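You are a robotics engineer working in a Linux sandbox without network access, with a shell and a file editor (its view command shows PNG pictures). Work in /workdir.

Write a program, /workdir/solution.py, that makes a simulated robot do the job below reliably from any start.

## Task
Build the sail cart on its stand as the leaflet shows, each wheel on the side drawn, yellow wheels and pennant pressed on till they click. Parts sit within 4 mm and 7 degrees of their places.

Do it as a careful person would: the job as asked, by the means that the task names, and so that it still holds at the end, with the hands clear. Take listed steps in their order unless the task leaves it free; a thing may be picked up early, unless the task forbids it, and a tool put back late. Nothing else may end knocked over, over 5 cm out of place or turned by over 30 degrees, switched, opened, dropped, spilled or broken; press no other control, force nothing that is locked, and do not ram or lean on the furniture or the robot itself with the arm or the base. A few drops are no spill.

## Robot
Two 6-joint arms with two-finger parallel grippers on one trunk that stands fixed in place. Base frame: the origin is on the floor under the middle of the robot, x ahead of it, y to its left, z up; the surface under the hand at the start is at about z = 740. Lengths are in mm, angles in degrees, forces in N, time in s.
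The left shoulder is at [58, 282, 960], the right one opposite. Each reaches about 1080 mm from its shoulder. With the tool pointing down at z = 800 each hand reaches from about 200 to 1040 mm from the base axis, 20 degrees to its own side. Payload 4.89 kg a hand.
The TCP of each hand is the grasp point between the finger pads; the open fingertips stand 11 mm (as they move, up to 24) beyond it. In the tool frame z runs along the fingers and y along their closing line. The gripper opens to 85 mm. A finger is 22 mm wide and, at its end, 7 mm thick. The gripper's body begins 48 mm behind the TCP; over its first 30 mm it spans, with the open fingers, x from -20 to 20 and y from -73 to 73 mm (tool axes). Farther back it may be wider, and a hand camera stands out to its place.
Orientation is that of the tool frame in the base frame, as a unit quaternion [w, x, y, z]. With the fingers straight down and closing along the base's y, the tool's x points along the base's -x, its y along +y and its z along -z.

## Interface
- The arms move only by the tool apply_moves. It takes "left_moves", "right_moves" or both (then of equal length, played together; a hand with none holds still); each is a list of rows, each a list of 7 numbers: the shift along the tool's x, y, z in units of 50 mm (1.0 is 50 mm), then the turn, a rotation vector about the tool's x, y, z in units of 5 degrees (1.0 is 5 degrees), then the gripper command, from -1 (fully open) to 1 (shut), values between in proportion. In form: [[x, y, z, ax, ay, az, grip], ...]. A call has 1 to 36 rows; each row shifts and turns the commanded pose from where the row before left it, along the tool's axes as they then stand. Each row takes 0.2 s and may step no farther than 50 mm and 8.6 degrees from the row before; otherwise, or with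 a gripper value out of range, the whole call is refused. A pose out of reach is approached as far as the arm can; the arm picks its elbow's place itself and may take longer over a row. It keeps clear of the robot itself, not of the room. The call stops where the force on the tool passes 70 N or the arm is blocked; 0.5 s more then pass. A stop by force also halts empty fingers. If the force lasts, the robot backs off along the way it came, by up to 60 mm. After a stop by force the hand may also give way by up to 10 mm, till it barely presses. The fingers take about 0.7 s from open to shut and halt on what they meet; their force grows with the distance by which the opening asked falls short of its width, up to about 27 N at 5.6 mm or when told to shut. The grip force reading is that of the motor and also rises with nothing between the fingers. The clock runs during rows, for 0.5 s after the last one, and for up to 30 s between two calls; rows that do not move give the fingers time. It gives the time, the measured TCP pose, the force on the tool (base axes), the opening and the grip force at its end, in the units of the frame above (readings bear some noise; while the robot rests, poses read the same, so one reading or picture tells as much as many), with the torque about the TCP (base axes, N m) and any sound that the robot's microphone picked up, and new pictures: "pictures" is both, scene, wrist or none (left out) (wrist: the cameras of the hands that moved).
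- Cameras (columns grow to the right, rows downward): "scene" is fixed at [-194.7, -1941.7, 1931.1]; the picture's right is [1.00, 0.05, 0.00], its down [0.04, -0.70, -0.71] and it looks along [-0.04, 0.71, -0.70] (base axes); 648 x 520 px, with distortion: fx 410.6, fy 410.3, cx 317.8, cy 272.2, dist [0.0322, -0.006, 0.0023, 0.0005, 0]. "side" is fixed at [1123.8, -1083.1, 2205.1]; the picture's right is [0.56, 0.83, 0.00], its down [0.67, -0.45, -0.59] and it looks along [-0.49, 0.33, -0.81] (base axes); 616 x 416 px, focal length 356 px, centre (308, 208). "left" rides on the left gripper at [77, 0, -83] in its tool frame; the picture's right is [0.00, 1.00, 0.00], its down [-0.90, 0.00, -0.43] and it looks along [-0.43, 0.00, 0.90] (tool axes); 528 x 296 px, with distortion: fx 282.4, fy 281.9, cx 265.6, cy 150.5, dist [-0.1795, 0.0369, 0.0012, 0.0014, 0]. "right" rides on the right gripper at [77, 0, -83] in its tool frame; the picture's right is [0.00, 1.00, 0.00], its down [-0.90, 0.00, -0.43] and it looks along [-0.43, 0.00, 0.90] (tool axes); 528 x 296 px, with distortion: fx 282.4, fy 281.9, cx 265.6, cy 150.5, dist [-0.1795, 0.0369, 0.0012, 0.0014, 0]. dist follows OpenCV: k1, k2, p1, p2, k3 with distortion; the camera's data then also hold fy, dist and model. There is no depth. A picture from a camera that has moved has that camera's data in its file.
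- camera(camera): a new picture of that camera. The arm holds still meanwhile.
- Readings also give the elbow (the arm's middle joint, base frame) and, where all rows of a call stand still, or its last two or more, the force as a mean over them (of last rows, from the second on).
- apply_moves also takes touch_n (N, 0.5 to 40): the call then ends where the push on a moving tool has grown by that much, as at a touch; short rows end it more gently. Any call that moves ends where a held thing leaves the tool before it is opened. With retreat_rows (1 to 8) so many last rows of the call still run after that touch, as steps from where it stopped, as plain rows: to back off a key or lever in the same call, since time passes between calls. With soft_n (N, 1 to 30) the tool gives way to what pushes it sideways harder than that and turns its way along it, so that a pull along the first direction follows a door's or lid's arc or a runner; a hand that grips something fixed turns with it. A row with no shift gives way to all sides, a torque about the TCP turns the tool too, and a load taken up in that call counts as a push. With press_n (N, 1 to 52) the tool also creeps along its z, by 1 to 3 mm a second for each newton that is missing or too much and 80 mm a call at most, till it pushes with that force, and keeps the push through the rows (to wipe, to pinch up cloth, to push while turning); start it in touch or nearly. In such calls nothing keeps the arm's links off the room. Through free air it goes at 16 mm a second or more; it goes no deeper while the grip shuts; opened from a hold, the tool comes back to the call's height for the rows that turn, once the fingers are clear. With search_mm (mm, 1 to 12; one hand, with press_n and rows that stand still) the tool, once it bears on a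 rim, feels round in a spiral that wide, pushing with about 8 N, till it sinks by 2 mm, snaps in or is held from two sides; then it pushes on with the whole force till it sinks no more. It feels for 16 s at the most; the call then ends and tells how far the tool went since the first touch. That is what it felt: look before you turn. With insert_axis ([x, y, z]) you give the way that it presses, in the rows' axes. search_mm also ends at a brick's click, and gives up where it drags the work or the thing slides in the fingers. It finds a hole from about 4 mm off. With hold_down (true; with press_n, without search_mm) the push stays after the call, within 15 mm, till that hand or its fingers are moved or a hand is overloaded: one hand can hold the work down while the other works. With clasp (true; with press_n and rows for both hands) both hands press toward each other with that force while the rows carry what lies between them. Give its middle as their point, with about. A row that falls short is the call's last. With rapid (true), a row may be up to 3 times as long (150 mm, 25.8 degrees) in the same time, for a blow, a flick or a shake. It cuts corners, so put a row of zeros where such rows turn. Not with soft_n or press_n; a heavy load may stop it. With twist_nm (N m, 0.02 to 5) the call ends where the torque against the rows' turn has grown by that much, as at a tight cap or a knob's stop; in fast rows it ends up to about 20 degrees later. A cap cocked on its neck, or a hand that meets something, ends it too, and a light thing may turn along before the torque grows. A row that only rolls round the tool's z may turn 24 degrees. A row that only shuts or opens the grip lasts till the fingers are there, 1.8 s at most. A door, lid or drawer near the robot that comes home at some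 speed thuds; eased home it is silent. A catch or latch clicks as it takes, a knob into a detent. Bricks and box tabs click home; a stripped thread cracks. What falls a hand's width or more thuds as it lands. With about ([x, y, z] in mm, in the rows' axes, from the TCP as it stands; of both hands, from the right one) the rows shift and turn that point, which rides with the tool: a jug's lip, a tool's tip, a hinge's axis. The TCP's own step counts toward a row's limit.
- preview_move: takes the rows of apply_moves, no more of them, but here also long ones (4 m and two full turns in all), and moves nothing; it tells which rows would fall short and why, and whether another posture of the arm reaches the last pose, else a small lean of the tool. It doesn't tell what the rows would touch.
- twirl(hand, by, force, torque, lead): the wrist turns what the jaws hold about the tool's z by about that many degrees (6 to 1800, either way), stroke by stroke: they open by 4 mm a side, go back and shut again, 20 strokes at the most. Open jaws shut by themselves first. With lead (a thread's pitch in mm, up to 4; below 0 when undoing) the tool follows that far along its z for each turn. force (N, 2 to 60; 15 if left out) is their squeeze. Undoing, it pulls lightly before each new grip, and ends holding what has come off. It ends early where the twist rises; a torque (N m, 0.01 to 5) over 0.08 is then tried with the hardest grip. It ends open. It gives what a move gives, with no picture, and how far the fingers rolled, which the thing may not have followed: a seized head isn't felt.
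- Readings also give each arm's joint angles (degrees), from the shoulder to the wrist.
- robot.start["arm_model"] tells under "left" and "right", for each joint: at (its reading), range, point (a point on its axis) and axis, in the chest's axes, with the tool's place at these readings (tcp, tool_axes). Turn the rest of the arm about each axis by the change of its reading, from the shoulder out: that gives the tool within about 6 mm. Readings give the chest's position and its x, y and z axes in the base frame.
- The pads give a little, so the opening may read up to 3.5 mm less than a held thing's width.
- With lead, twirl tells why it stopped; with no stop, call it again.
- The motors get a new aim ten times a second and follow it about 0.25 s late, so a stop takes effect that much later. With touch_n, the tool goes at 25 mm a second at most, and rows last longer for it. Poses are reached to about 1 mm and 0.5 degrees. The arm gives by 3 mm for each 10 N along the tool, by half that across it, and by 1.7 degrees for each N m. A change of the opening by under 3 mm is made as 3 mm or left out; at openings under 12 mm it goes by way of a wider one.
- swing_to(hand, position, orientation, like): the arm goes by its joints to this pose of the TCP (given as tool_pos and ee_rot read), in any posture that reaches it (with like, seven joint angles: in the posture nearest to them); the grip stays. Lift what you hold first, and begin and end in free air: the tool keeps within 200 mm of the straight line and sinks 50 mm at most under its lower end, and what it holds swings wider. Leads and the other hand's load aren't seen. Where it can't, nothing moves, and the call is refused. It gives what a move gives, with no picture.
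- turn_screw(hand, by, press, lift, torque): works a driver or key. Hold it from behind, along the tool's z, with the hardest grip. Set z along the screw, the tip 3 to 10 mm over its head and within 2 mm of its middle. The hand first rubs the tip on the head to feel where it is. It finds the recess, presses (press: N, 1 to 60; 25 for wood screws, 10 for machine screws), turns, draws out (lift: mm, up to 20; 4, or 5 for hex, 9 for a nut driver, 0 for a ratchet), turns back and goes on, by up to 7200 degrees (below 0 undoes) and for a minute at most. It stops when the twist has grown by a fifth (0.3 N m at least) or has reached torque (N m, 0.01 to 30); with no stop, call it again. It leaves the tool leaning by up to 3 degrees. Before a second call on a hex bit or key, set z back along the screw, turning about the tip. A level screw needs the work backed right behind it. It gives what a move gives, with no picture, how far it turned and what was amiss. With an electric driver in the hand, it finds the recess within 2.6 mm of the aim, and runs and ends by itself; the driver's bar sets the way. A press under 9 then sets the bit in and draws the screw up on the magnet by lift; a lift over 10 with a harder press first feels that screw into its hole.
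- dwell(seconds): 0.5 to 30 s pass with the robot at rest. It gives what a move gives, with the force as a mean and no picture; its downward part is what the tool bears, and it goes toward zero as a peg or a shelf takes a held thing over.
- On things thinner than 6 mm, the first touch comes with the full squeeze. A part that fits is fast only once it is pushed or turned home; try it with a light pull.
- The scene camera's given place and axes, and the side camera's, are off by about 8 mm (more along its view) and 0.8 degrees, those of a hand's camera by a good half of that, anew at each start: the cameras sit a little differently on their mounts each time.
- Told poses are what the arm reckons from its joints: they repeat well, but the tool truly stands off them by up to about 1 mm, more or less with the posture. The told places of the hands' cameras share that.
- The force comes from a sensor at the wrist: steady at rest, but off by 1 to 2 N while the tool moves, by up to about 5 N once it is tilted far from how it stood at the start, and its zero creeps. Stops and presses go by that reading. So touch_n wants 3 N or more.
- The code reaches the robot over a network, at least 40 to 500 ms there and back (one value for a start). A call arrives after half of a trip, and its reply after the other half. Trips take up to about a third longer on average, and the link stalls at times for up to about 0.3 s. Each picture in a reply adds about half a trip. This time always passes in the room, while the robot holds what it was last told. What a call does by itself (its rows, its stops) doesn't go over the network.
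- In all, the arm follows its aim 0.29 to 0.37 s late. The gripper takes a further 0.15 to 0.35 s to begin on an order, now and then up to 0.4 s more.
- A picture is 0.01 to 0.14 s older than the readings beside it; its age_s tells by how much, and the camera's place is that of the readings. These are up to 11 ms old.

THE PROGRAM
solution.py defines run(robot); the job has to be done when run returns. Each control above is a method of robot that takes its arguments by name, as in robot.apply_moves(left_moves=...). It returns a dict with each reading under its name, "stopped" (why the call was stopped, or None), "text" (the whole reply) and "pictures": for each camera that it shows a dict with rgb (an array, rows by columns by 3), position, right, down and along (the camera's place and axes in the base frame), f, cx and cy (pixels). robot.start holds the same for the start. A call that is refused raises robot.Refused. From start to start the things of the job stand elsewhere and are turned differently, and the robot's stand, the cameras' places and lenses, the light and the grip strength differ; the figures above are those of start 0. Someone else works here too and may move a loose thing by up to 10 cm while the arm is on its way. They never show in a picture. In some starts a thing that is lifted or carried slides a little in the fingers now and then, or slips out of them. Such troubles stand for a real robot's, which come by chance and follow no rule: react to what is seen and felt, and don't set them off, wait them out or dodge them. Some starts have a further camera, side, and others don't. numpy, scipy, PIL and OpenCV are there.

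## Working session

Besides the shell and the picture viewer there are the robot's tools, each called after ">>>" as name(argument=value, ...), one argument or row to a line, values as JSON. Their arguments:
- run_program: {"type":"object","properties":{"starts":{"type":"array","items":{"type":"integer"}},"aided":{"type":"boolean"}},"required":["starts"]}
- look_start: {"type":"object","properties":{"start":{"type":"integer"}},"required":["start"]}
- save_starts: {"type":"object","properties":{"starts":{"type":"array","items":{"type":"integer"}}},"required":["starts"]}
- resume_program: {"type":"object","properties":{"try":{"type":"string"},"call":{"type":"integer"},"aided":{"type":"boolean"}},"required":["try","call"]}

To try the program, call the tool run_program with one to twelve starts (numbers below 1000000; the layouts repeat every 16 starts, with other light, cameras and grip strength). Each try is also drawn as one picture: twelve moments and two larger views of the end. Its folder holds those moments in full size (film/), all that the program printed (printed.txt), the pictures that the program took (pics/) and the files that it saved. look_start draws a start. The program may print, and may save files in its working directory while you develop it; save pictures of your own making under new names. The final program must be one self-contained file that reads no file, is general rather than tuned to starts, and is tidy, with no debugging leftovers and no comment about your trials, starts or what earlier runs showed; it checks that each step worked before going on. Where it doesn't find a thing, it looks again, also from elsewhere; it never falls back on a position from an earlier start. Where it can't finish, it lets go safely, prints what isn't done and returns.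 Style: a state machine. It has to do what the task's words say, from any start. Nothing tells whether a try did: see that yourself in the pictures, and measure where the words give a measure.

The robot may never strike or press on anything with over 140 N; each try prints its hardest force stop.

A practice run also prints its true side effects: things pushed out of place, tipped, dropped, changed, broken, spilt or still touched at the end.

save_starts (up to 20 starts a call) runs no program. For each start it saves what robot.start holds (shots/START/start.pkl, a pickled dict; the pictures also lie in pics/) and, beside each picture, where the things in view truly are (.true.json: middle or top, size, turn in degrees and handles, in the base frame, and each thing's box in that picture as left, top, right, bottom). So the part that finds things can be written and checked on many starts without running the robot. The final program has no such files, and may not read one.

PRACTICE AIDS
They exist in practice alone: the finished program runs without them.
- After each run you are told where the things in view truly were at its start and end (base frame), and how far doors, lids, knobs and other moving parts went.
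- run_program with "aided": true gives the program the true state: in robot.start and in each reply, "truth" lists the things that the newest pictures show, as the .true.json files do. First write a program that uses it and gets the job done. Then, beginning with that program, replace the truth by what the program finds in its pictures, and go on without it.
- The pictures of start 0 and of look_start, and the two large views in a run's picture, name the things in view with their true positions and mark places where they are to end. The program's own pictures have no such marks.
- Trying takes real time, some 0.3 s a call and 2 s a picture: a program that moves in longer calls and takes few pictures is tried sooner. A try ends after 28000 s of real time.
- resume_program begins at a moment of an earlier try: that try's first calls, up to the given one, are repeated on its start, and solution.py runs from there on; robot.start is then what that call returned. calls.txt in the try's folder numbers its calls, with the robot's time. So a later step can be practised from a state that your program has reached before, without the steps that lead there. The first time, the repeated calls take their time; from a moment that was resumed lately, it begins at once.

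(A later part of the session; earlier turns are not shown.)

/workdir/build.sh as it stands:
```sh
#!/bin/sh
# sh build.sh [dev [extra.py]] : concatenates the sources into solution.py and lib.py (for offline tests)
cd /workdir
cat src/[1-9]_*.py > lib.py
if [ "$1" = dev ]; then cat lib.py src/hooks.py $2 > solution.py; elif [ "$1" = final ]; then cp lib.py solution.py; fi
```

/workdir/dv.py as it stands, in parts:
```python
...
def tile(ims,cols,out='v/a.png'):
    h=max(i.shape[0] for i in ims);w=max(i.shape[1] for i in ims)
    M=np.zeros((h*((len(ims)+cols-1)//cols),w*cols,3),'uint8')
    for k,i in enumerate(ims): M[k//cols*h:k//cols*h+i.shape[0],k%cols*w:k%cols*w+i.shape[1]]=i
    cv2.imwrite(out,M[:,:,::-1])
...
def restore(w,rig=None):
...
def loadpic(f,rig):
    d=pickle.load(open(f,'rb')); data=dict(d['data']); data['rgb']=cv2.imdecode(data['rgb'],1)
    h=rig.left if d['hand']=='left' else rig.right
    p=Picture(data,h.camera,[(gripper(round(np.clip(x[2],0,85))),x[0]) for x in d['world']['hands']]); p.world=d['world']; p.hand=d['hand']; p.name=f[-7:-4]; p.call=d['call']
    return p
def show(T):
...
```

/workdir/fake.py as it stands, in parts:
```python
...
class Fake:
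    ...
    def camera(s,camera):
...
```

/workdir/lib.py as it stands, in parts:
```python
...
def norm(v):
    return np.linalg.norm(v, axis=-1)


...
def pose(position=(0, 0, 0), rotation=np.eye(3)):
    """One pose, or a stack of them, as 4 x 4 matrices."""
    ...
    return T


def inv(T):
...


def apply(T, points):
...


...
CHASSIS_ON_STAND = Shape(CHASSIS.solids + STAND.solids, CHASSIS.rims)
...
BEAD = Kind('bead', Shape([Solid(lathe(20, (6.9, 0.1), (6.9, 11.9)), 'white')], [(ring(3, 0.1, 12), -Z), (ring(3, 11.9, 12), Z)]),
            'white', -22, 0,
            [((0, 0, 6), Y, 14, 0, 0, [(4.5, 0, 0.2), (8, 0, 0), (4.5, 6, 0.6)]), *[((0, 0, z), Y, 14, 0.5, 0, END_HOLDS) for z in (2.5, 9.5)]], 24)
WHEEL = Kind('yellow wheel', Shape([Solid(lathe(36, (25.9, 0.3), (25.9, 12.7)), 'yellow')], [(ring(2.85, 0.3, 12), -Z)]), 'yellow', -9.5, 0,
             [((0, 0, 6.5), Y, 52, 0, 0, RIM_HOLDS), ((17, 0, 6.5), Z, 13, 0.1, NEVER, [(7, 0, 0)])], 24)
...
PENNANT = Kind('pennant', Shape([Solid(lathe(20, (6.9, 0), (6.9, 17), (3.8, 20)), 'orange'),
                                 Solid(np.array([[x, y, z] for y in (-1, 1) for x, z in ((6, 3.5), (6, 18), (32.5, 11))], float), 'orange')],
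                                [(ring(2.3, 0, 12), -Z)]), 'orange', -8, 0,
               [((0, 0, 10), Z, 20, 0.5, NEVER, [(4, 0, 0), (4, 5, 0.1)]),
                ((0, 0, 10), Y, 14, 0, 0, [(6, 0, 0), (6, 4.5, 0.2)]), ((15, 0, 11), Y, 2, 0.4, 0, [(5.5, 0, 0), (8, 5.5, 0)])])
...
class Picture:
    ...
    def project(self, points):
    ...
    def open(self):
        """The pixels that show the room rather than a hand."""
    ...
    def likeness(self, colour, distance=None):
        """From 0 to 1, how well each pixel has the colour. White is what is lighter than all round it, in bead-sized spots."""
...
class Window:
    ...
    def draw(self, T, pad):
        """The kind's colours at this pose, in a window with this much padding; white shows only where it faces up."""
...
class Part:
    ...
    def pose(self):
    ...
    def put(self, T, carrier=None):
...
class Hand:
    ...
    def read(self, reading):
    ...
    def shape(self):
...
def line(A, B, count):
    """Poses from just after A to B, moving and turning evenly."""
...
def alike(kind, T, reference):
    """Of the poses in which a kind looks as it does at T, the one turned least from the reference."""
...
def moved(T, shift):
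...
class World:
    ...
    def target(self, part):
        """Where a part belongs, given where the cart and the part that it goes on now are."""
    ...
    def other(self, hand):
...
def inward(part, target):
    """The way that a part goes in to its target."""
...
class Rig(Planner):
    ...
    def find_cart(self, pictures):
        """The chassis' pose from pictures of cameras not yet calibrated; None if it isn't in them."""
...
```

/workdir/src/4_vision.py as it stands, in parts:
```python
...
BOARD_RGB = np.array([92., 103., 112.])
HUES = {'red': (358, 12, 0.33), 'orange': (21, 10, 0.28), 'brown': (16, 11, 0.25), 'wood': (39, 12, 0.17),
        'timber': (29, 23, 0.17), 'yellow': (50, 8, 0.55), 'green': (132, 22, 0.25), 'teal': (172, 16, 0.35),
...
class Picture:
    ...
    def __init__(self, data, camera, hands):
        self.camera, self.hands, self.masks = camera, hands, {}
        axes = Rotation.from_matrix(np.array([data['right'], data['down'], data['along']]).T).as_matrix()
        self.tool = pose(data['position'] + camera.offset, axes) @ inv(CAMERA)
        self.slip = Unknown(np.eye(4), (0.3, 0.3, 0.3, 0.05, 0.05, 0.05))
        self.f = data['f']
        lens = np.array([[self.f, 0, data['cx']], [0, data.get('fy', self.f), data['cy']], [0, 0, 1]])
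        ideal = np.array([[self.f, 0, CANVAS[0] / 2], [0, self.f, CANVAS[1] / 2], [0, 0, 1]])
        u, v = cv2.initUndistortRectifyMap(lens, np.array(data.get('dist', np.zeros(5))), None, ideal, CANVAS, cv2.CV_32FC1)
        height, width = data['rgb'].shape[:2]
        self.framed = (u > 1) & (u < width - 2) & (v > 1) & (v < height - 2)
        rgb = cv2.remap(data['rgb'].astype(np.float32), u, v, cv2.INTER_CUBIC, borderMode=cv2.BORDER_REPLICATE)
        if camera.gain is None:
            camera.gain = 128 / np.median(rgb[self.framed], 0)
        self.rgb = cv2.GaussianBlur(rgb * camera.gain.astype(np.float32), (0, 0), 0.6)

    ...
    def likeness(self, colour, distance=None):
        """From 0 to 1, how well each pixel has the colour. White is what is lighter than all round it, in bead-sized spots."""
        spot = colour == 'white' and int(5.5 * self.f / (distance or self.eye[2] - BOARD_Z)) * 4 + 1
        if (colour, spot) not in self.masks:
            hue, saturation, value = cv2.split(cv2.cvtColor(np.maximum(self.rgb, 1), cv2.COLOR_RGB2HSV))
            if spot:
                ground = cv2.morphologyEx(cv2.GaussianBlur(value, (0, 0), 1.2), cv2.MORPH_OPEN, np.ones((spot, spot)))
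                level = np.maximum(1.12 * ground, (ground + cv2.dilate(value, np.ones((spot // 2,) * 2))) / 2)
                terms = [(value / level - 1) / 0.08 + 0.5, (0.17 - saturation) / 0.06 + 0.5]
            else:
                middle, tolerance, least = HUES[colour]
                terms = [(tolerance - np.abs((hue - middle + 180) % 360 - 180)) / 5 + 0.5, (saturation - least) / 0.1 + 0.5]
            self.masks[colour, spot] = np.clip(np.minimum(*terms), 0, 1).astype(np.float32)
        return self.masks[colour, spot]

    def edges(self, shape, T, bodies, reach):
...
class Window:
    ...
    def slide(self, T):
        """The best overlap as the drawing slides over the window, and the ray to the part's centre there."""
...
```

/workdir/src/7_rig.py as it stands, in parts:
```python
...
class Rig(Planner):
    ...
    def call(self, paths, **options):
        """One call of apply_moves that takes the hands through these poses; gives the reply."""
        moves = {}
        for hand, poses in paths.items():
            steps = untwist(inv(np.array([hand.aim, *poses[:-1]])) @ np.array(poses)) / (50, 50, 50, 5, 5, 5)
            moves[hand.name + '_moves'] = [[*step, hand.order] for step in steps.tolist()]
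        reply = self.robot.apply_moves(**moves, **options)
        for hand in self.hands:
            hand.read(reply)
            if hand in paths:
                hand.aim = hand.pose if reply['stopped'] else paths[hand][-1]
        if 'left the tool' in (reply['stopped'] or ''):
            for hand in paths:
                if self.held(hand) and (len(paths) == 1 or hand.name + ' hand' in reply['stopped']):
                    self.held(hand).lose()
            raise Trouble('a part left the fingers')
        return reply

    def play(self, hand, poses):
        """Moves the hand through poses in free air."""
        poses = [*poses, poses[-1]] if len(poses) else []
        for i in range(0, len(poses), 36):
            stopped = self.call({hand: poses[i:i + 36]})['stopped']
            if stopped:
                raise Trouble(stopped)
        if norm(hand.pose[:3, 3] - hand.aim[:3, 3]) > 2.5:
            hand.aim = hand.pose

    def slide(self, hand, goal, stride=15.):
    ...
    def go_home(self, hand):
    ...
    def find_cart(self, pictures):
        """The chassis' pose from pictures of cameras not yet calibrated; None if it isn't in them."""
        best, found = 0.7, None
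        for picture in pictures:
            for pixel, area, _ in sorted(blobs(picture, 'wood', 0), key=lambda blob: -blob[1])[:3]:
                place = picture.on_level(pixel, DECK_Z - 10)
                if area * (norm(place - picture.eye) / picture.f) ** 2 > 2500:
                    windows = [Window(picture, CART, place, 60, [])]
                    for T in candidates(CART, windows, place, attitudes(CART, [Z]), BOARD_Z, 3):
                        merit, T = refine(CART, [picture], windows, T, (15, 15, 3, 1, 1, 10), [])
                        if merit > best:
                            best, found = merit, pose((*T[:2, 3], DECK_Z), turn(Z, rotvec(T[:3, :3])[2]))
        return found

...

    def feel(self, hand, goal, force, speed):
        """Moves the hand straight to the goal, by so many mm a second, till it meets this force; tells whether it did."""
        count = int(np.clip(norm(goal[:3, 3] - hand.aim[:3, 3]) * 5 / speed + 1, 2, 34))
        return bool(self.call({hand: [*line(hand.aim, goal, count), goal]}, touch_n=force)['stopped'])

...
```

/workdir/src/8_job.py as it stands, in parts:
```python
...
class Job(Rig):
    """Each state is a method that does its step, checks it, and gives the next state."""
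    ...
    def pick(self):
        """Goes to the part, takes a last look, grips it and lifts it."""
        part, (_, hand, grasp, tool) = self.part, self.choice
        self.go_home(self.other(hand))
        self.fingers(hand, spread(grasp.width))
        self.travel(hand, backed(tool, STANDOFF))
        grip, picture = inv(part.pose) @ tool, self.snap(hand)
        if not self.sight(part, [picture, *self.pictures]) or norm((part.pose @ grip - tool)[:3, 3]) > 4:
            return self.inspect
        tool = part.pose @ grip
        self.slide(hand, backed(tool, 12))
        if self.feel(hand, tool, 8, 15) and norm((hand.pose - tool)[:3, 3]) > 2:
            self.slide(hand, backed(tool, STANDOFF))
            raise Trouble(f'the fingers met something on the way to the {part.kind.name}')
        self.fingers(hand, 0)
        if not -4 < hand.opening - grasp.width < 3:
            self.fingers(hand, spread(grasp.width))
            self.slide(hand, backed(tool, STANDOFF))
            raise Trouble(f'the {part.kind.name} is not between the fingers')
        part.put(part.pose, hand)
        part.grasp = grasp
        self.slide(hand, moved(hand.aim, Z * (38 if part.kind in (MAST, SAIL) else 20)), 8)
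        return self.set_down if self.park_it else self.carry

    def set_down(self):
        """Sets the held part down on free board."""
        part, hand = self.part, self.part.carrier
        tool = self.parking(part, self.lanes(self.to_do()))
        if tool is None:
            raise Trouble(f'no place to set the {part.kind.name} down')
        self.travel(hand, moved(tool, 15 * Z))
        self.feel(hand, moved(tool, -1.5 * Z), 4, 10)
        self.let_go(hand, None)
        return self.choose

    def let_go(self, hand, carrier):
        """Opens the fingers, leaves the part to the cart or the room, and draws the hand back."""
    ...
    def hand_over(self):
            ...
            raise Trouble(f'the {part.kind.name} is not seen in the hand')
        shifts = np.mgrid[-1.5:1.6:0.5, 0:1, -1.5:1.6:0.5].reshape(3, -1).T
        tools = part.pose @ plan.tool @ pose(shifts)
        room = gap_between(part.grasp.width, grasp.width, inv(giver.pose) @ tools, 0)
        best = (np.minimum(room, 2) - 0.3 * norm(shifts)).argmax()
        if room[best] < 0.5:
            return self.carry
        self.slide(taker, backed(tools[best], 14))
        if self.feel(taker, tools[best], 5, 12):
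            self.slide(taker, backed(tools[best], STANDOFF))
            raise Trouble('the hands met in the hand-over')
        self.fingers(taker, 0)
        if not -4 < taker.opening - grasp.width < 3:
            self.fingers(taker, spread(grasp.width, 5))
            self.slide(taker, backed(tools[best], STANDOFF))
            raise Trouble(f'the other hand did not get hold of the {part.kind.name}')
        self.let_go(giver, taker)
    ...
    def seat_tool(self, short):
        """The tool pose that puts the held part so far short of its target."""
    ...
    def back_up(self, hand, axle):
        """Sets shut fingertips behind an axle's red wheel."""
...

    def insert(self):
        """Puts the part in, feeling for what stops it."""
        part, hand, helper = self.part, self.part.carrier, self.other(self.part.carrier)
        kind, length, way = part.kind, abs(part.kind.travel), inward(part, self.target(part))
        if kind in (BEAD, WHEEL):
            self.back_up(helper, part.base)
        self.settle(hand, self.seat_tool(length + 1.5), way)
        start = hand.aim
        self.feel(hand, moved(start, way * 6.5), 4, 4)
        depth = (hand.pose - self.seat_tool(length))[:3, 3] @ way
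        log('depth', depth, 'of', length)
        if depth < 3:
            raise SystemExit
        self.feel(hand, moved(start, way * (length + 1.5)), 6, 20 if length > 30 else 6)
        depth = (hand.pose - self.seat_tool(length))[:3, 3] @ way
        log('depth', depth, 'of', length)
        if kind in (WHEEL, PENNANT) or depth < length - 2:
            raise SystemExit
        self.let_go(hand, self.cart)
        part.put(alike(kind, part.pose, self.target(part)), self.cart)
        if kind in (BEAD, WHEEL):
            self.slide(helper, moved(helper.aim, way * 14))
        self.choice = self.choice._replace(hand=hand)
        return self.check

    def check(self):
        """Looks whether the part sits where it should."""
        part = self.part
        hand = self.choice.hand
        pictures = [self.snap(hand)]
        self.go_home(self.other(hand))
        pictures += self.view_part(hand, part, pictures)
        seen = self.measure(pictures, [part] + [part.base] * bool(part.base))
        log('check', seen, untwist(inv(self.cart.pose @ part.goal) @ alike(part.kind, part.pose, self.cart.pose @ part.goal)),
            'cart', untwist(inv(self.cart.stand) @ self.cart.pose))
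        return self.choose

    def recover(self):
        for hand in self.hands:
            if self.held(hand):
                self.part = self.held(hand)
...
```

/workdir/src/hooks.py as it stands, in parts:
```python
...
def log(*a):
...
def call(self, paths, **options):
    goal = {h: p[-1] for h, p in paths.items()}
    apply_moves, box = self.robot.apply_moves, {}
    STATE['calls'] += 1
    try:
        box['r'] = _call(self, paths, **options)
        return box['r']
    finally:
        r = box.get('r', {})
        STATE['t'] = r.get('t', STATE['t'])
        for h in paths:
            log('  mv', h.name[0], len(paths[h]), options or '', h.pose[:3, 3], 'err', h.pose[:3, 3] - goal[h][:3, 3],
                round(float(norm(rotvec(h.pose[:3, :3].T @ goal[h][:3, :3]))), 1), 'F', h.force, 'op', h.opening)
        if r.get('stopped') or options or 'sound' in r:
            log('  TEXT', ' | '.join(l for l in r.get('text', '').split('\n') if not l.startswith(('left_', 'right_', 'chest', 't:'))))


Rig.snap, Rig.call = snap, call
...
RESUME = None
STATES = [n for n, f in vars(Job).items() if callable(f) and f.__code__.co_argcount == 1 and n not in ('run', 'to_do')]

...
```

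```bash
cd /workdir; cat > t10.py <<'E'
from dv import *
import lib
d='runs/009_start10'
w=pickle.load(open(d+'/p007.pkl','rb'))['world']; rig=restore(w)
p=loadpic(d+'/p007.pkl',rig)
_r=lib.refine
def r(*a,**k):
    o=_r(*a,**k); print(round(o[0],2),show(o[1])); return o
lib.refine=r
print(rig.find_cart([p]), rig.right.camera.gain, rig.left.camera.gain)
a=draw(p,[(CHASSIS_ON_STAND,rig.cart.stand)],size=600)
b=np.ascontiguousarray(np.repeat((cv2.resize(p.likeness('wood'),a.shape[1::-1])*255).astype('uint8')[::-1,::-1,None],3,2))
tile([a,b],2)
E
sh build.sh; python3 t10.py
```

```text
0.55 [772.9 149.5 793. ] z[-0. -0.  1.] x[-0.  1.  0.]
0.66 [772.9 149.5 793. ] z[0. 0. 1.] x[ 0. -1.  0.]
0.24 [781.1 148.7 797.2] z[ 0.   -0.01  1.  ] x[-0.39 -0.92 -0.01]
None [0.84 0.82 0.84] [0.95 0.94 1.03]
```

View /workdir/v/a.png

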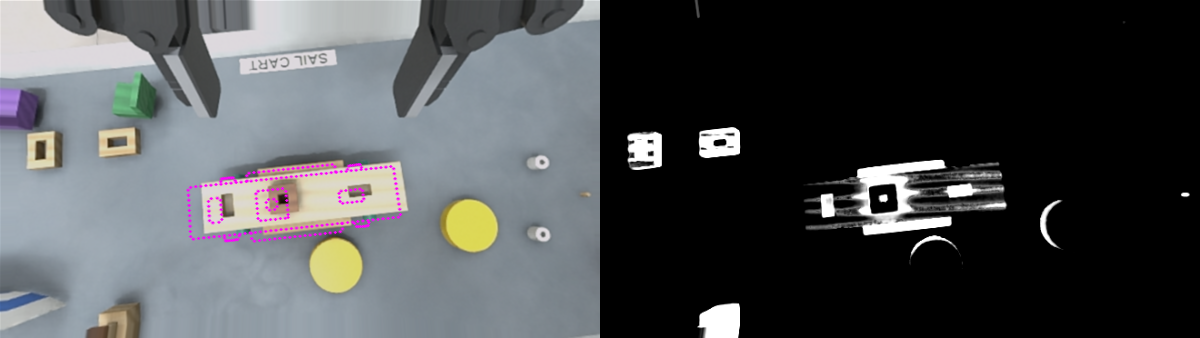

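```bash
cd /workdir; cat > t10.py <<'E'
from dv import *
for d in sorted(glob.glob('runs/00[789]_start*')):
  out=[]
  for n in (2,7):
    f=f'{d}/p{n:03d}.pkl'
    last=sorted(glob.glob(d+'/p*.pkl'))[-1]
    rig=restore(pickle.load(open(last,'rb'))['world'])
    p=loadpic(f,rig)
    pts=apply(rig.cart.stand,np.mgrid[-85:85:3,-19:19:3,0:1].reshape(3,-1).T); pts=pts[np.abs(apply(inv(rig.cart.stand),pts)[:,1])>13]
    u=p.project(pts).astype(int); c=p.rgb[u[:,1],u[:,0]]; g=p.camera.gain
    hsv=cv2.cvtColor(c[None].astype('float32'),cv2.COLOR_RGB2HSV)[0]
    out.append(f'raw{np.median(c/g,0).round()} h{np.percentile(hsv[:,0],[10,50,90]).round()} s{np.percentile(hsv[:,1],[10,50,90]).round(2)} like{p.likeness("wood")[u[:,1],u[:,0]].mean():.2f}')
  print(d[5:],*out)
E
python3 t10.py
```

```text
007_start0 raw[171. 157. 121.] h[42. 44. 45.] s[0.2  0.24 0.27] like0.95 raw[152. 141. 108.] h[42. 44. 46.] s[0.22 0.25 0.28] like0.99
007_start14 raw[198. 192. 152.] h[41. 43. 44.] s[0.19 0.22 0.25] like0.89 raw[191. 182. 139.] h[41. 43. 44.] s[0.19 0.22 0.25] like0.90
007_start2 raw[188. 178. 137.] h[41. 42. 44.] s[0.2  0.23 0.26] like0.95 raw[179. 169. 132.] h[41. 43. 45.] s[0.21 0.24 0.27] like0.98
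008_start1 raw[176. 160. 122.] h[44. 46. 48.] s[0.19 0.22 0.27] like0.90 raw[160. 154. 120.] h[43. 45. 46.] s[0.2  0.23 0.28] like0.96
008_start10 raw[198. 188. 148.] h[40. 41. 44.] s[0.15 0.19 0.23] like0.68 raw[247. 233. 186.] h[41. 42. 52.] s[0.16 0.21 0.24] like0.75
008_start12 raw[216. 201. 163.] h[44. 46. 48.] s[0.18 0.21 0.25] like0.83 raw[175. 157. 126.] h[42. 45. 48.] s[0.2  0.23 0.27] like0.94
008_start13 raw[159. 149. 111.] h[45. 48. 50.] s[0.18 0.22 0.26] like0.82 raw[170. 162. 123.] h[43. 45. 47.] s[0.2  0.24 0.27] like0.96
008_start15 raw[178. 160. 119.] h[45. 47. 50.] s[0.19 0.23 0.27] like0.89 raw[182. 163. 122.] h[45. 47. 48.] s[0.2  0.23 0.26] like0.92
008_start3 raw[254. 244. 191.] h[36. 40. 50.] s[0.06 0.17 0.22] like0.45 raw[203. 185. 139.] h[39. 40. 42.] s[0.17 0.2  0.23] like0.77
008_start5 raw[187. 168. 126.] h[45. 47. 50.] s[0.16 0.2  0.24] like0.72 raw[159. 142. 106.] h[45. 47. 50.] s[0.17 0.2  0.24] like0.76
008_start7 raw[208. 187. 139.] h[45. 47. 48.] s[0.18 0.21 0.25] like0.85 raw[169. 157. 124.] h[44. 46. 47.] s[0.2  0.22 0.25] like0.92
008_start9 raw[207. 210. 167.] h[41. 43. 45.] s[0.18 0.21 0.25] like0.85 raw[172. 154. 114.] h[42. 44. 46.] s[0.19 0.21 0.25] like0.87
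009_start1 raw[176. 159. 121.] h[44. 46. 48.] s[0.18 0.22 0.27] like0.88 raw[161. 154. 120.] h[43. 45. 46.] s[0.19 0.24 0.28] like0.95
009_start10 raw[199. 187. 150.] h[38. 40. 41.] s[0.14 0.18 0.22] like0.56 raw[255. 254. 206.] h[33. 49. 53.] s[0.07 0.17 0.26] like0.34
```

```bash
cd /workdir; python3 - <<'E'
import re
s=open('src/4_vision.py').read()
s=s.replace("'wood': (39, 12, 0.17),","'wood': (41, 14, 0.13),")
s=s.replace("""        self.rgb = cv2.GaussianBlur(rgb""","""        self.glare = rgb.max(2) > 250
        self.rgb = cv2.GaussianBlur(rgb""")
s=s.replace("""                terms = [(tolerance - np.abs((hue - middle + 180) % 360 - 180)) / 5 + 0.5, (saturation - least) / 0.1 + 0.5]
""","""                terms = [(tolerance - np.abs((hue - middle + 180) % 360 - 180)) / 5 + 0.5, (saturation - least) / 0.1 + 0.5]
                if colour == 'wood':
                    terms = [np.maximum(np.minimum(*terms), 0.55 * self.glare), (0.6 - saturation) / 0.1 + 0.5]
""")
open('src/4_vision.py','w').write(s)
s=open('src/7_rig.py').read()
s=s.replace("""                hand.aim = hand.pose if reply['stopped'] else paths[hand][-1]
""","""                hand.aim = hand.pose if reply['stopped'] or 'press_n' in options else paths[hand][-1]
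""")
s=s.replace('''        """Moves the hand through poses in free air."""
        poses = [*poses, poses[-1]] if len(poses) else []
''','''        """Moves the hand through poses in free air; half of what it ends off by is made up for in the next move."""
        poses = [*poses, poses[-1]] if len(poses) else []
''')
s=s.replace("""        if norm(hand.pose[:3, 3] - hand.aim[:3, 3]) > 2.5:
            hand.aim = hand.pose
""","""        hand.aim = hand.pose if norm((hand.pose - hand.aim)[:3, 3]) > 3 else line(hand.aim, hand.pose, 2)[0]
""")
s=s.replace("best, found = 0.7, None","best, found = 0.6, None")
s=s[:s.index("    def feel(")]+'''    def feel(self, hand, goal, force, stride):
        """Moves the hand straight to the goal till it meets this force; tells whether it did."""
        count = int(np.clip(norm(goal[:3, 3] - hand.aim[:3, 3]) / stride, 1, 34))
        return bool(self.call({hand: [*line(hand.aim, goal, count), goal]}, touch_n=force)['stopped'])

    def settle(self, hand, goal, way):
        """Brings the hand onto the goal to a fraction of a millimetre across the way, by short steps along it."""
        for gap in 3.6, 2.4, 1.2, 0, 1.2, 0, 1.2, 0:
            self.slide(hand, moved(goal, -gap * way))
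            if not gap and norm(np.cross(way, (goal - hand.pose)[:3, 3])) < 0.25:
                break
'''
open('src/7_rig.py','w').write(s)
s=open('src/8_job.py').read()
s=s.replace("self.feel(hand, tool, 8, 15)","self.feel(hand, tool, 8, 3)").replace("-1.5 * Z), 4, 10)","-1.5 * Z), 4, 2)").replace("tools[best], 5, 12)","tools[best], 5, 2.5)")
a=s.index("    def insert(self)"); b=s.index("    def check(self)")
s=s[:a]+'''    def insert(self):
        """Puts the part in, feeling for what stops it."""
        part, hand, helper = self.part, self.part.carrier, self.other(self.part.carrier)
        kind, length, way = part.kind, abs(part.kind.travel), inward(part, self.target(part))
        if kind in (BEAD, WHEEL):
            self.back_up(helper, part.base)
        else:
            self.go_home(helper)
        self.settle(hand, self.seat_tool(length + 1.5), way)
        return self.enter

    def short(self):
        log('short', (self.seat_tool(0) - self.part.carrier.pose)[:3, 3], 'of', self.part.kind.travel)
        return (self.seat_tool(0) - self.part.carrier.pose)[:3, 3] @ inward(self.part, self.target(self.part))

    def enter(self):
        part, hand, helper = self.part, self.part.carrier, self.other(self.part.carrier)
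        kind, length, way = part.kind, abs(part.kind.travel), inward(part, self.target(part))
        self.feel(hand, moved(hand.aim, way * 7), 3.5, 1.1)
        if self.short() > length - 2.5:
            self.call({hand: [hand.aim] * 3}, press_n=6, search_mm=2.5, insert_axis=(way @ hand.aim[:3, :3]).tolist())
        if self.short() > length - 2.5:
            raise SystemExit
        if self.short() > 0.5:
            self.feel(hand, moved(hand.aim, way * (self.short() + 0.3)), 6, 4 if length > 30 else 1.2)
        if kind in (WHEEL, PENNANT):
            return self.click
        if self.short() > 2:
            raise SystemExit
        return self.release

    def click(self):
        part, hand, helper = self.part, self.part.carrier, self.other(self.part.carrier)
        kind, way = part.kind, inward(part, self.target(part))
        self.short()
        for _ in range(12):
            paths = {hand: [moved(hand.aim, way * 1.1)] * 2}
            if kind is WHEEL:
                paths[helper] = [moved(helper.aim, -way * 1.1)] * 2
            reply = self.call(paths)
            log(self.short(), hand.force @ way, {k: v for k, v in reply.items() if not k.startswith(('left', 'right', 'chest', 'text'))})
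            if 'click' in reply['text'] or abs(hand.force @ way) > 32:
                break
        self.slide(hand, hand.pose)
        return self.release

    def release(self):
        part, hand, helper = self.part, self.part.carrier, self.other(self.part.carrier)
        kind, way = part.kind, inward(part, self.target(part))
        if kind in (BEAD, WHEEL):
            self.slide(helper, moved(helper.aim, way * 14))
        self.let_go(hand, self.cart)
        part.put(alike(kind, part.pose, self.target(part)), self.cart)
        self.choice = self.choice._replace(hand=hand)
        return self.check

'''+s[b:]
open('src/8_job.py','w').write(s)
s=open('src/hooks.py').read()
s=s.replace("n not in ('run', 'to_do')","n not in ('run', 'to_do', 'short')")
s=s.replace("""        if r.get('stopped') or options or 'sound' in r:
            log('  TEXT', ' | '.join(l for l in r.get('text', '').split('\\n') if not l.startswith(('left_', 'right_', 'chest', 't:'))))
""","""        extra = [l for l in r.get('text', '').split('\\n') if l and not l.startswith(('left_', 'right_', 'chest', 't:')) and 'joints allow' not in l]
        if extra:
            log('  TEXT', ' | '.join(extra))
""")
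open('src/hooks.py','w').write(s)
E
cat > x_order.py <<'E'
_to_do = Job.to_do
Job.to_do = lambda self: [p for p in _to_do(self) if self.cart.stand[1, 3] > 70 or self.parts.index(p) >= 6]
E
cat > lg.sh <<'E'
#!/bin/sh
# sh lg.sh RUN [from-call [to-call]] : brief log ; V=1 shows the moves too
f=$(ls -d runs/$1*)/log.txt
awk -v a=${2:-0} -v b=${3:-99999} '{n=substr($1,2)+0; if ($0 !~ /^\[/ || (n>=a && n<=b)) print}' $f | if [ -z "$V" ]; then grep -v "  mv\|\] pic \|way_to_view [a-z]* [0-9]\|recognise"; else grep -v "way_to_view [a-z]* [0-9]"; fi | sed 's/ t[0-9]* w[0-9]*\]/]/; s/; the commanded pose now.*//' | tr -s ' ' | cut -c1-${W:-200}
E
sh build.sh dev x_order.py; python3 t10.py | awk '{print $1,$NF}' | tr '\n' ' '
```

```text
007_start0 like0.99 007_start14 like1.00 007_start2 like1.00 008_start1 like1.00 008_start10 like0.94 008_start12 like1.00 008_start13 like1.00 008_start15 like1.00 008_start3 like0.97 008_start5 like0.97 008_start7 like1.00 008_start9 like1.00 009_start1 like1.00 009_start10 like0.73 
```

>>> run_program(
  starts=[1,10,12,13],
)

```text
start 1: the program ran to its end; ended at 169 s after 64 calls; force stops 0; side effects: sc axle0 is still touched; picture: runs/011_start1/film.png
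truly, at the start (base frame, mm): wheel axle middle [568.0, 512.0, 803.0], turned 111.0 degrees; wheel axle middle [739.0, 128.0, 803.0], turned 50.0 degrees; cart mast middle [725.0, -95.0, 840.0], turned -90.0 degrees; striped sail middle [696.0, -215.0, 811.0], turned 180.0 degrees; cart seat middle [506.0, -68.0, 774.0], turned 16.0 degrees; cart nose middle [552.0, -228.0, 764.0], turned 12.0 degrees; cart wheel middle [782.0, 465.0, 757.0], turned -88.0 degrees; cart wheel middle [490.0, 255.0, 757.0], turned 63.0 degrees; mast pennant middle [491.0, -166.0, 756.0], turned 51.0 degrees; cart chassis middle [625.0, 95.0, 793.0], turned -90.0 degrees; sail cart board middle [625.0, 95.0, 766.0], turned -90.0 degrees
truly, at the end (base frame, mm): wheel axle middle [704.0, 393.0, 807.0], turned -46.0 degrees; axle bead middle [497.0, 335.0, 757.0], turned -156.0 degrees; wheel axle middle [739.0, 128.0, 803.0], turned 50.0 degrees; axle bead middle [460.0, 316.0, 757.0], turned 155.0 degrees; cart mast middle [725.0, -95.0, 840.0], turned -90.0 degrees; striped sail middle [696.0, -215.0, 811.0], turned 180.0 degrees; cart seat middle [506.0, -68.0, 774.0], turned 16.0 degrees; cart nose middle [552.0, -228.0, 764.0], turned 12.0 degrees; cart wheel middle [782.0, 465.0, 757.0], turned -88.0 degrees; cart wheel middle [490.0, 255.0, 757.0], turned 63.0 degrees; cart chassis middle [625.0, 95.0, 793.0], turned -90.0 degrees; sail cart board middle [625.0, 95.0, 766.0], turned -90.0 degrees; paper windmill board middle [710.0, 95.0, 570.0], turned -90.0 degrees; sail cart leaflet middle [948.0, 17.0, 873.0], turned -83.0 degrees; model mill board middle [710.0, 95.0, 451.0], turned -90.0 degrees
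carry: no free way for the left hand
carry: no free way for the left hand
carry: no free way for the left hand

start 10: the program ran to its end; ended at 443 s after 166 calls; force stops 0; side effects: sc bead0 is still touched; picture: runs/011_start10/film.png
truly, at the start (base frame, mm): wheel axle middle [764.0, 517.0, 803.0], turned 76.0 degrees; axle bead middle [766.0, 399.0, 757.0], turned -59.0 degrees; wheel axle middle [879.0, 477.0, 803.0], turned 70.0 degrees; axle bead middle [839.0, 383.0, 757.0], turned -168.0 degrees; cart mast middle [875.0, -45.0, 840.0], turned -90.0 degrees; striped sail middle [846.0, -165.0, 811.0], turned 180.0 degrees; cart seat middle [655.0, -19.0, 774.0], turned -100.0 degrees; cart nose middle [650.0, -157.0, 764.0], turned -99.0 degrees; cart wheel middle [822.0, 312.0, 757.0], turned 157.0 degrees; cart wheel middle [845.0, 170.0, 757.0], turned -109.0 degrees; mast pennant middle [660.0, -211.0, 756.0], turned 18.0 degrees; cart chassis middle [775.0, 145.0, 793.0], turned -90.0 degrees
truly, at the end (base frame, mm): wheel axle middle [773.0, 204.0, 781.0], turned -94.0 degrees; axle bead middle [826.0, -5.0, 797.0], turned -107.0 degrees; wheel axle middle [772.0, 84.0, 781.0], turned 93.0 degrees; cart mast middle [875.0, -45.0, 840.0], turned -90.0 degrees; striped sail middle [846.0, -165.0, 811.0], turned 180.0 degrees; cart seat middle [655.0, -19.0, 774.0], turned -100.0 degrees; cart nose middle [650.0, -157.0, 764.0], turned -99.0 degrees; cart wheel middle [822.0, 312.0, 757.0], turned 157.0 degrees; cart wheel middle [845.0, 170.0, 757.0], turned -109.0 degrees; mast pennant middle [660.0, -211.0, 756.0], turned 18.0 degrees; cart chassis middle [775.0, 144.0, 793.0], turned -90.0 degrees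; sail cart board middle [775.0, 145.0, 766.0], turned -90.0 degrees; sail cart leaflet middle [1067.0, 8.0, 873.0], turned -90.0 degrees; paper windmill board middle [860.0, 145.0, 570.0], turned -90.0 degrees; model mill board middle [860.0, 145.0, 451.0], turned -90.0 degrees
hand_over: the bead is not seen in the hand
hand_over: the bead is not seen in the hand
hand_over: the bead is not seen in the hand

start 12: the program ran to its end; ended at 651 s after 244 calls; force stops 0; side effects: none; picture: runs/011_start12/film.png
truly, at the start (base frame, mm): wheel axle middle [697.0, 192.0, 803.0], turned -174.0 degrees; axle bead middle [731.0, 444.0, 757.0], turned -26.0 degrees; wheel axle middle [545.0, 167.0, 803.0], turned -60.0 degrees; axle bead middle [742.0, 405.0, 757.0], turned 36.0 degrees; cart mast middle [775.0, -145.0, 840.0], turned -90.0 degrees; striped sail middle [746.0, -265.0, 811.0], turned -180.0 degrees; cart seat middle [571.0, -109.0, 775.0], turned -73.0 degrees; cart nose middle [542.0, -319.0, 764.0], turned 177.0 degrees; cart wheel middle [540.0, 321.0, 757.0], turned -150.0 degrees; cart wheel middle [816.0, 196.0, 757.0], turned 178.0 degrees; mast pennant middle [813.0, -222.0, 756.0], turned -119.0 degrees; cart chassis middle [675.0, 45.0, 793.0], turned -90.0 degrees; sail cart board middle [675.0, 45.0, 766.0], turned -90.0 degrees
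truly, at the end (base frame, mm): wheel axle middle [697.0, 192.0, 803.0], turned -174.0 degrees; wheel axle middle [545.0, 167.0, 803.0], turned -60.0 degrees; cart mast middle [676.0, 28.0, 878.0], turned 89.0 degrees; striped sail middle [675.0, 29.0, 897.0], turned -91.0 degrees; cart seat middle [675.0, 99.0, 813.0], turned -90.0 degrees; cart nose middle [675.0, -31.0, 803.0], turned -90.0 degrees; cart wheel middle [540.0, 321.0, 757.0], turned -150.0 degrees; cart wheel middle [816.0, 196.0, 757.0], turned 178.0 degrees; mast pennant middle [676.0, 16.0, 968.0], turned -90.0 degrees

start 13: the program ran to its end; ended at 645 s after 232 calls; force stops 0; side effects: sc flag is still touched; picture: runs/011_start13/film.png
truly, at the start (base frame, mm): wheel axle middle [762.0, 242.0, 803.0], turned -8.0 degrees; axle bead middle [668.0, 405.0, 757.0], turned 61.0 degrees; wheel axle middle [824.0, 128.0, 803.0], turned -28.0 degrees; axle bead middle [738.0, 145.0, 757.0], turned -116.0 degrees; cart mast middle [825.0, -145.0, 840.0], turned -90.0 degrees; striped sail middle [796.0, -265.0, 811.0], turned 180.0 degrees; cart seat middle [729.0, -137.0, 774.0], turned 130.0 degrees; cart nose middle [637.0, -287.0, 764.0], turned 55.0 degrees; cart wheel middle [689.0, 321.0, 757.0], turned 8.0 degrees; cart wheel middle [592.0, 101.0, 757.0], turned 98.0 degrees; mast pennant middle [560.0, -171.0, 755.0], turned -112.0 degrees; cart chassis middle [725.0, 45.0, 793.0], turned -90.0 degrees; sail cart board middle [725.0, 45.0, 766.0], turned -90.0 degrees; windmill kit board middle [795.0, -245.0, 640.0], turned -90.0 degrees
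truly, at the end (base frame, mm): wheel axle middle [762.0, 242.0, 803.0], turned -8.0 degrees; wheel axle middle [824.0, 128.0, 803.0], turned -28.0 degrees; axle bead middle [738.0, 145.0, 757.0], turned -116.0 degrees; cart mast middle [725.0, 27.0, 878.0], turned 90.0 degrees; striped sail middle [725.0, 28.0, 897.0], turned -90.0 degrees; cart seat middle [725.0, 97.0, 813.0], turned -90.0 degrees; cart nose middle [724.0, -33.0, 803.0], turned -91.0 degrees; cart wheel middle [689.0, 321.0, 757.0], turned 8.0 degrees; cart wheel middle [592.0, 101.0, 757.0], turned 98.0 degrees; mast pennant middle [720.0, 17.0, 977.0], turned -92.0 degrees; cart chassis middle [725.0, 44.0, 793.0], turned -90.0 degrees; sail cart board middle [725.0, 45.0, 766.0], turned -90.0 degrees; brown mailer middle [735.0, 85.0, 636.0], turned -90.0 degrees; brown mailer front wall middle [656.0, 85.0, 636.0], turned to 0.0 degrees (shut 90.0, open 0.0); sail cart leaflet middle [1041.0, 154.0, 873.0], turned -94.0 degrees; windmill kit board middle [795.0, -245.0, 640.0], turned -90.0 degrees
truly, parts that move: brown mailer front wall turns from 90 (shut) to 0 (open) degrees: 0 at the start, 0 to 0 on the way, 0 at the end
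```

```bash
cd /workdir; sh lg.sh 011_start12 40 | grep -v "relocate\|STATE \(choose\|inspect\|pick\|carry\|release\|insert\)" | cut -c1-210
```

```text
[44] moved [ 0.65 -0.49 -0.14] [-0.08 -0.4 -0.01] [20, 21]
[44] plan_pick seat l (0, 4.5, 0) w34 z[ 0. 0. -1.] c0.3 lean3 (0.8s)
[48] moved [-0.22 0.11 -0.16] [ 0.23 0.07 -0.12] [22, 20, 21]
[52] plan_carry seat ('l (0, 4.5, 0) w34 z[ 0. -0. -1.] c0.4 lean0', None) (0.0s)
[53] STATE align seat#6
[58] moved [ 0.08 1. -0.29] [ 1.24 0.52 -0.25] [23, 24, 25]
[63] STATE enter seat#6
[64] short [-0.2 -0.02 -3.13] of -9
[64] short [-0.2 -0.02 -3.13] of -9
[64] short [-0.2 -0.02 -3.13] of -9
[64] short [-0.2 -0.02 -3.13] of -9
[65] short [-0.2 0.28 -0.43] of -9
[67] STATE check seat#6
[70] moved [-0.47 0.19 -0.58] [-0.19 0.33 -0.47] [26, 27]
[70] check True [ 0.01 -0.23 -0.23 -0.22 -0.3 -0.39] cart [ 0.36 0.19 -0.08 0.06 0.07 -0.15]
[75] moved [ 0.63 -0.41 0.04] [0.89 0.13 0.04] [28, 29]
[75] plan_pick nose r (0, 6, 0) w38 z[ 0. 0. -1.] c0.1 lean0 (0.8s)
[78] moved [0.03 0.14 0.01] [ 0.36 -0.04 0.11] [30, 28, 29]
[82] plan_carry nose ('r (0, 6, 0) w38 z[-0. -0. -1.] c0.0 lean0', None) (0.0s)
[83] STATE align nose#7
[89] moved [ 1.35 0.09 -0.88] [-0.93 0.94 0.68] [31, 32, 33]
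[98] STATE enter nose#7
[99] short [-0.12 0.14 -4.09] of -9
[99] short [-0.12 0.14 -4.09] of -9
[99] short [-0.12 0.14 -4.09] of -9
[99] short [-0.12 0.14 -4.09] of -9
[100] short [-0.42 0.44 0.61] of -9
[102] STATE check nose#7
[105] moved [-0.74 1.16 0.02] [ 1.46 -0.21 0.07] [34, 35]
[105] check True [-0.56 -0.23 -0.23 0.24 1.06 -0.02] cart [-1.5 0.18 -0.3 -0.14 0.06 0.23]
[110] moved [ 0.28 -1.09 -0.8 ] [-0.39 -0.61 -0.79] [36, 37]
[110] plan_pick mast r (3, 12, 0) w8 z[ 0. 0. -1.] c0.5 lean1 (0.4s)
[113] moved [-0.31 0.22 -0.15] [0.54 0.47 0.1 ] [38, 36, 37]
[117] plan_carry mast ('r (3, 12, 0) w8 z[-0. -0. -1.] c0.2 lean0', None) (0.0s)
[118] STATE align mast#8
[123] moved [-0.52 -1.18 -0.83] [0.31 0.12 0.07] [39, 40, 41]
[132] STATE enter mast#8
[133] short [ 0.52 -0. -14.34] of -20.0
[133] short [ 0.52 -0. -14.34] of -20.0
[133] short [ 0.52 -0. -14.34] of -20.0
[133] short [ 0.52 -0. -14.34] of -20.0
[134] short [ 0.32 -0.2 -0.14] of -20.0
[136] STATE check mast#8
[139] moved [ 0.33 0.12 -2.21] [-0.02 0.35 -1.12] [42, 43]
[139] check True [ 0.04 -0.15 -1.7 -0.17 -0.11 -1.38] cart [-1.89 0.04 -0.81 0.09 0.16 0.38]
[144] moved [-0.14 0.44 -1. ] [-0.01 0.06 -0.13] [44, 45]
[144] plan_pick sail r (0, 9, 0) w15 z[ 0. 0. -1.] c0.1 lean0 (1.4s)
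[147] moved [ 0.07 -0.34 -0.08] [-0.05 0.07 0.02] [46, 44, 45]
[151] plan_carry sail ('r (0, 9, 0) w15 z[-0. -0. -1.] c0.0 lean0', None) (0.0s)
[152] STATE align sail#9
[157] moved [ 0.01 -0.73 -1.35] [ 0.19 -0.4 -0.18] [47, 48, 49]
[166] STATE enter sail#9
[167] short [ 0.22 0.11 -125.33] of -131
[167] short [ 0.22 0.11 -125.33] of -131
[167] short [ 0.22 0.11 -125.33] of -131
[167] short [ 0.22 0.11 -125.33] of -131
[168] short [-0.08 0.41 -1.43] of -131
[170] STATE check sail#9
[173] moved [-0.41 0.13 -1.24] [-0.27 0. -0.03] [50, 51]
[173] check True [ 0.75 -0.01 -0.88 -0.31 -0.08 -1.92] cart [-1.06 0.3 -0.76 0.34 -0.12 0.12]
[178] moved [ 0.02 -0.34 0.01] [ 0.42 -0.49 -0.5 ] [52, 53]
[178] plan_pick pennant r (0, 4, 5) w20 z[ 0. -1. 0.] c1.2 lean11 (0.8s)
[181] moved [ 0.09 -0. 0.06] [ 0.16 -0.21 0.06] [54, 52, 53]
[185] plan_carry pennant ('r (0, 4, 5) w20 z[ 0. -1. -0.] c0.0 lean10', 'l (2, 8, 5.5) w2 z[-0.3 0. -1. ] c0.4 lean15') (0.2s)
[186] STATE hand_over pennant#10
[188] TEXT left hand out of reach, approached as far as the arm can: row 25 (row 25: the arm would meet the robot's body; short by 9.0 mm and 3.0 degrees)
[189] moved [-0.19 -0.09 0.24] [-1.17 0.1 -0.27] [55, 56]
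[189] plan_carry pennant ('r (0, 4, 5) w20 z[ 0. -1. 0.] c0.0 lean47', 'l (2, 8, 5.5) w2 z[-0.3 0. -1. ] c0.4 lean15') (0.2s)
[193] moved [ 0.08 -0.08 -0.25] [ 0.78 -0.03 -0.42] [57, 58, 56]
[199] plan_carry pennant ('l (2, 8, 5.5) w2 z[-0.3 -0. -1. ] c0.4 lean15', None) (0.0s)
[200] STATE align pennant#10
[206] moved [-0.55 -0.19 0.61] [-0.09 -0.42 -0.36] [59, 60, 61]
[212] moved [-0.11 -0.34 -0.41] [ 0.1 -0.16 -0.1 ] [62, 63, 64]
[218] moved [-0.22 0.01 0.41] [0.93 0.15 0.42] [65, 66, 67]
[223] STATE enter pennant#10
[224] short [ 0.16 0.14 -2.89] of -8
[224] short [ 0.16 0.14 -2.89] of -8
[224] short [ 0.16 0.14 -2.89] of -8
[224] short [ 0.16 0.14 -2.89] of -8
[225] STATE click pennant#10
[225] short [ 0.36 0.24 -0.99] of -8
[226] short [ 0.46 0.24 -0.79] of -8
[226] 0.8031365022784929 -4.219382478822585 {'stopped': None, 't': 617.7, 'pictures': {}}
[227] short [-0.14 0.24 -0.49] of -8
[227] 0.4805579954321932 -6.1216640577187516 {'stopped': None, 't': 619.4, 'pictures': {}}
[228] short [ 0.06 -0.16 0.01] of -8
[228] -0.006461652571925375 -8.428671859938051 {'stopped': None, 't': 621.0, 'pictures': {}}
[229] short [ 0.16 -0.06 0.11] of -8
[229] -0.10382186971151114 -10.121020503892314 {'stopped': None, 't': 622.5, 'pictures': {}}
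[230] TEXT heard: snap
[230] short [-0.04 -0.06 1.21] of -8
[230] -1.2105472248342504 -10.217064443241913 {'stopped': None, 't': 624.0, 'heard': 'snap', 'pictures': {}}
[231] short [-0.04 0.04 1.31] of -8
[231] -1.311710567139531 -12.116859174762352 {'stopped': None, 't': 625.6, 'pictures': {}}
[232] short [-0.24 0.34 1.41] of -8
[232] -1.4229670071519265 -13.913003716601803 {'stopped': None, 't': 627.2, 'pictures': {}}
[233] short [-0.54 0.34 1.41] of -8
[233] -1.434376382649011 -16.012492577152827 {'stopped': None, 't': 628.7, 'pictures': {}}
[234] short [-0.64 0.94 1.51] of -8
[234] -1.545559968559196 -17.919893559004652 {'stopped': None, 't': 630.3, 'pictures': {}}
[235] short [-1.14 0.44 1.51] of -8
[235] -1.5583584759483433 -19.825978263066517 {'stopped': None, 't': 631.8, 'pictures': {}}
[236] short [-0.64 0.64 1.71] of -8
[236] -1.7416695347304343 -23.22076864868216 {'stopped': None, 't': 633.4, 'pictures': {}}
[237] short [-1.04 0.44 1.71] of -8
[237] -1.7543951880174804 -23.61152579503038 {'stopped': None, 't': 635.0, 'pictures': {}}
[240] STATE check pennant#10
[243] moved [ 0.52 -2.67 0.22] [1.1 1.55 0.44] [68, 69]
[243] check True [ 0.79 0.43 -2.17 0.16 0.34 0.24] cart [-1.14 0.58 -0.28 0.09 -0.19 -0.09]
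[243] STATE finish pennant#10
```

```bash
cd /workdir; sed -i 's/^awk/f=$f; awk/' lg.sh; sh lg.sh 011_start13 40 | grep -v "relocate\|STATE \(choose\|inspect\|pick\|carry\|release\|insert\)" | uniq | cut -c1-210 | grep -v "moved" | tail -42; V=1 sh lg.sh 011_start13 226 | uniq | tail -22
```

```text
[113] STATE check nose#7
[116] check True [-0.17 0.03 -0.14 -0.12 0.49 -0.31] cart [ 0.67 -0.04 -0.34 0.14 -0.39 -0.3 ]
[121] plan_pick mast r (3, 12, 0) w8 z[ 0. 0. -1.] c0.5 lean0 (0.4s)
[128] plan_carry mast ('r (3, 12, 0) w8 z[ 0. 0. -1.] c0.2 lean0', None) (0.0s)
[129] STATE align mast#8
[139] STATE enter mast#8
[140] short [ 0.02 0.06 -13.68] of -20.0
[141] short [0.02 0.16 0.12] of -20.0
[143] STATE check mast#8
[146] check True [ 0.41 -0.07 -1.86 -0.23 -0.05 -0.43] cart [ 0.77 -0.5 -0.38 0.17 -0.12 -0.32]
[151] plan_pick sail r (0, 9, 0) w15 z[ 0. 0. -1.] c0.1 lean0 (1.4s)
[158] plan_carry sail ('r (0, 9, 0) w15 z[ 0. 0. -1.] c0.0 lean0', None) (0.0s)
[159] STATE align sail#9
[171] STATE enter sail#9
[172] short [ -0.54 0.12 -125.58] of -131
[173] TEXT stopped in row 32 (right hand): the force on the tool changed by as much as was asked
[173] short [-0.64 0.02 -1.98] of -131
[175] STATE check sail#9
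[178] check True [-0.3 0.79 -0.91 -0.43 -0.08 1.02] cart [ 0.86 -0.03 -0.66 0.52 -0.22 -0.31]
[183] plan_pick pennant l (0, 4, 5) w20 z[ 0.3 -1. 0. ] c1.4 lean3 (0.8s)
[191] plan_carry pennant ('l (0, 4, 5) w20 z[ 0.3 -1. -0. ] c0.0 lean3', 'r (2, 8, 5.5) w2 z[ 0. 0. -1.] c0.4 lean1') (0.2s)
[193] STATE hand_over pennant#10
[196] plan_carry pennant ('l (0, 4, 5) w20 z[ 0.3 -1. -0. ] c0.0 lean47', 'r (2, 8, 5.5) w2 z[-0.3 0. -1. ] c0.5 lean16') (0.2s)
[206] plan_carry pennant ('r (2, 8, 5.5) w2 z[-0.3 0. -1. ] c0.5 lean16', None) (0.0s)
[207] STATE align pennant#10
[230] STATE enter pennant#10
[231] TEXT stopped in row 5 (right hand): the force on the tool changed by as much as was asked
[231] short [ 0.25 -0.46 -7.94] of -8
[232] TEXT the right tool went since the first touch: [-1.2, 0.3, -0.1]
[232] short [ 1.35 -0.96 -7.14] of -8
[232] Traceback (most recent call last):
 File "solution.py", line 1940, in run
 job.run()
 ~~~~~~~^^
 File "solution.py", line 1504, in run
 state = state()
 File "solution.py", line 1907, in g
 return f(self)
 File "solution.py", line 1720, in enter
 raise SystemExit
SystemExit

[228] mv r 2 [719.57 3.84 997.92] err [-0.08 0.06 0.14] 0.2 F [0.4 0.6 0. ] op 2.0
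[229] mv r 2 [719.57 3.84 996.82] err [-0.11 0.08 0.24] 0.2 F [ 0.1 0.2 -0.1] op 2.0
[230] mv r 2 [719.47 3.74 995.42] err [-0.23 0. 0.04] 0.5 F [0.1 0.6 0.3] op 2.0
[230] STATE enter pennant#10
[231] mv r 7 {'touch_n': 3.5} [719.67 4.04 993.82] err [-0.07 0.42 5.42] 0.2 F [0.5 0. 1.1] op 2.0
[231] TEXT stopped in row 5 (right hand): the force on the tool changed by as much as was asked
[231] short [ 0.25 -0.46 -7.94] of -8
[232] mv r 3 {'press_n': 6, 'search_mm': 2.5, 'insert_axis': [-0.25583901470292775, -0.0026136561224843406, 0.966715866921355]} [718.57 4.54 993.02] err [-1.1 0.5 -0.8] 1.1 F [0.8 0.3 7. ] op 2.0
[232] TEXT the right tool went since the first touch: [-1.2, 0.3, -0.1]
[232] short [ 1.35 -0.96 -7.14] of -8
[232] Traceback (most recent call last):
 File "solution.py", line 1940, in run
 job.run()
 ~~~~~~~^^
 File "solution.py", line 1504, in run
 state = state()
 File "solution.py", line 1907, in g
 return f(self)
 File "solution.py", line 1720, in enter
 raise SystemExit
SystemExit
```

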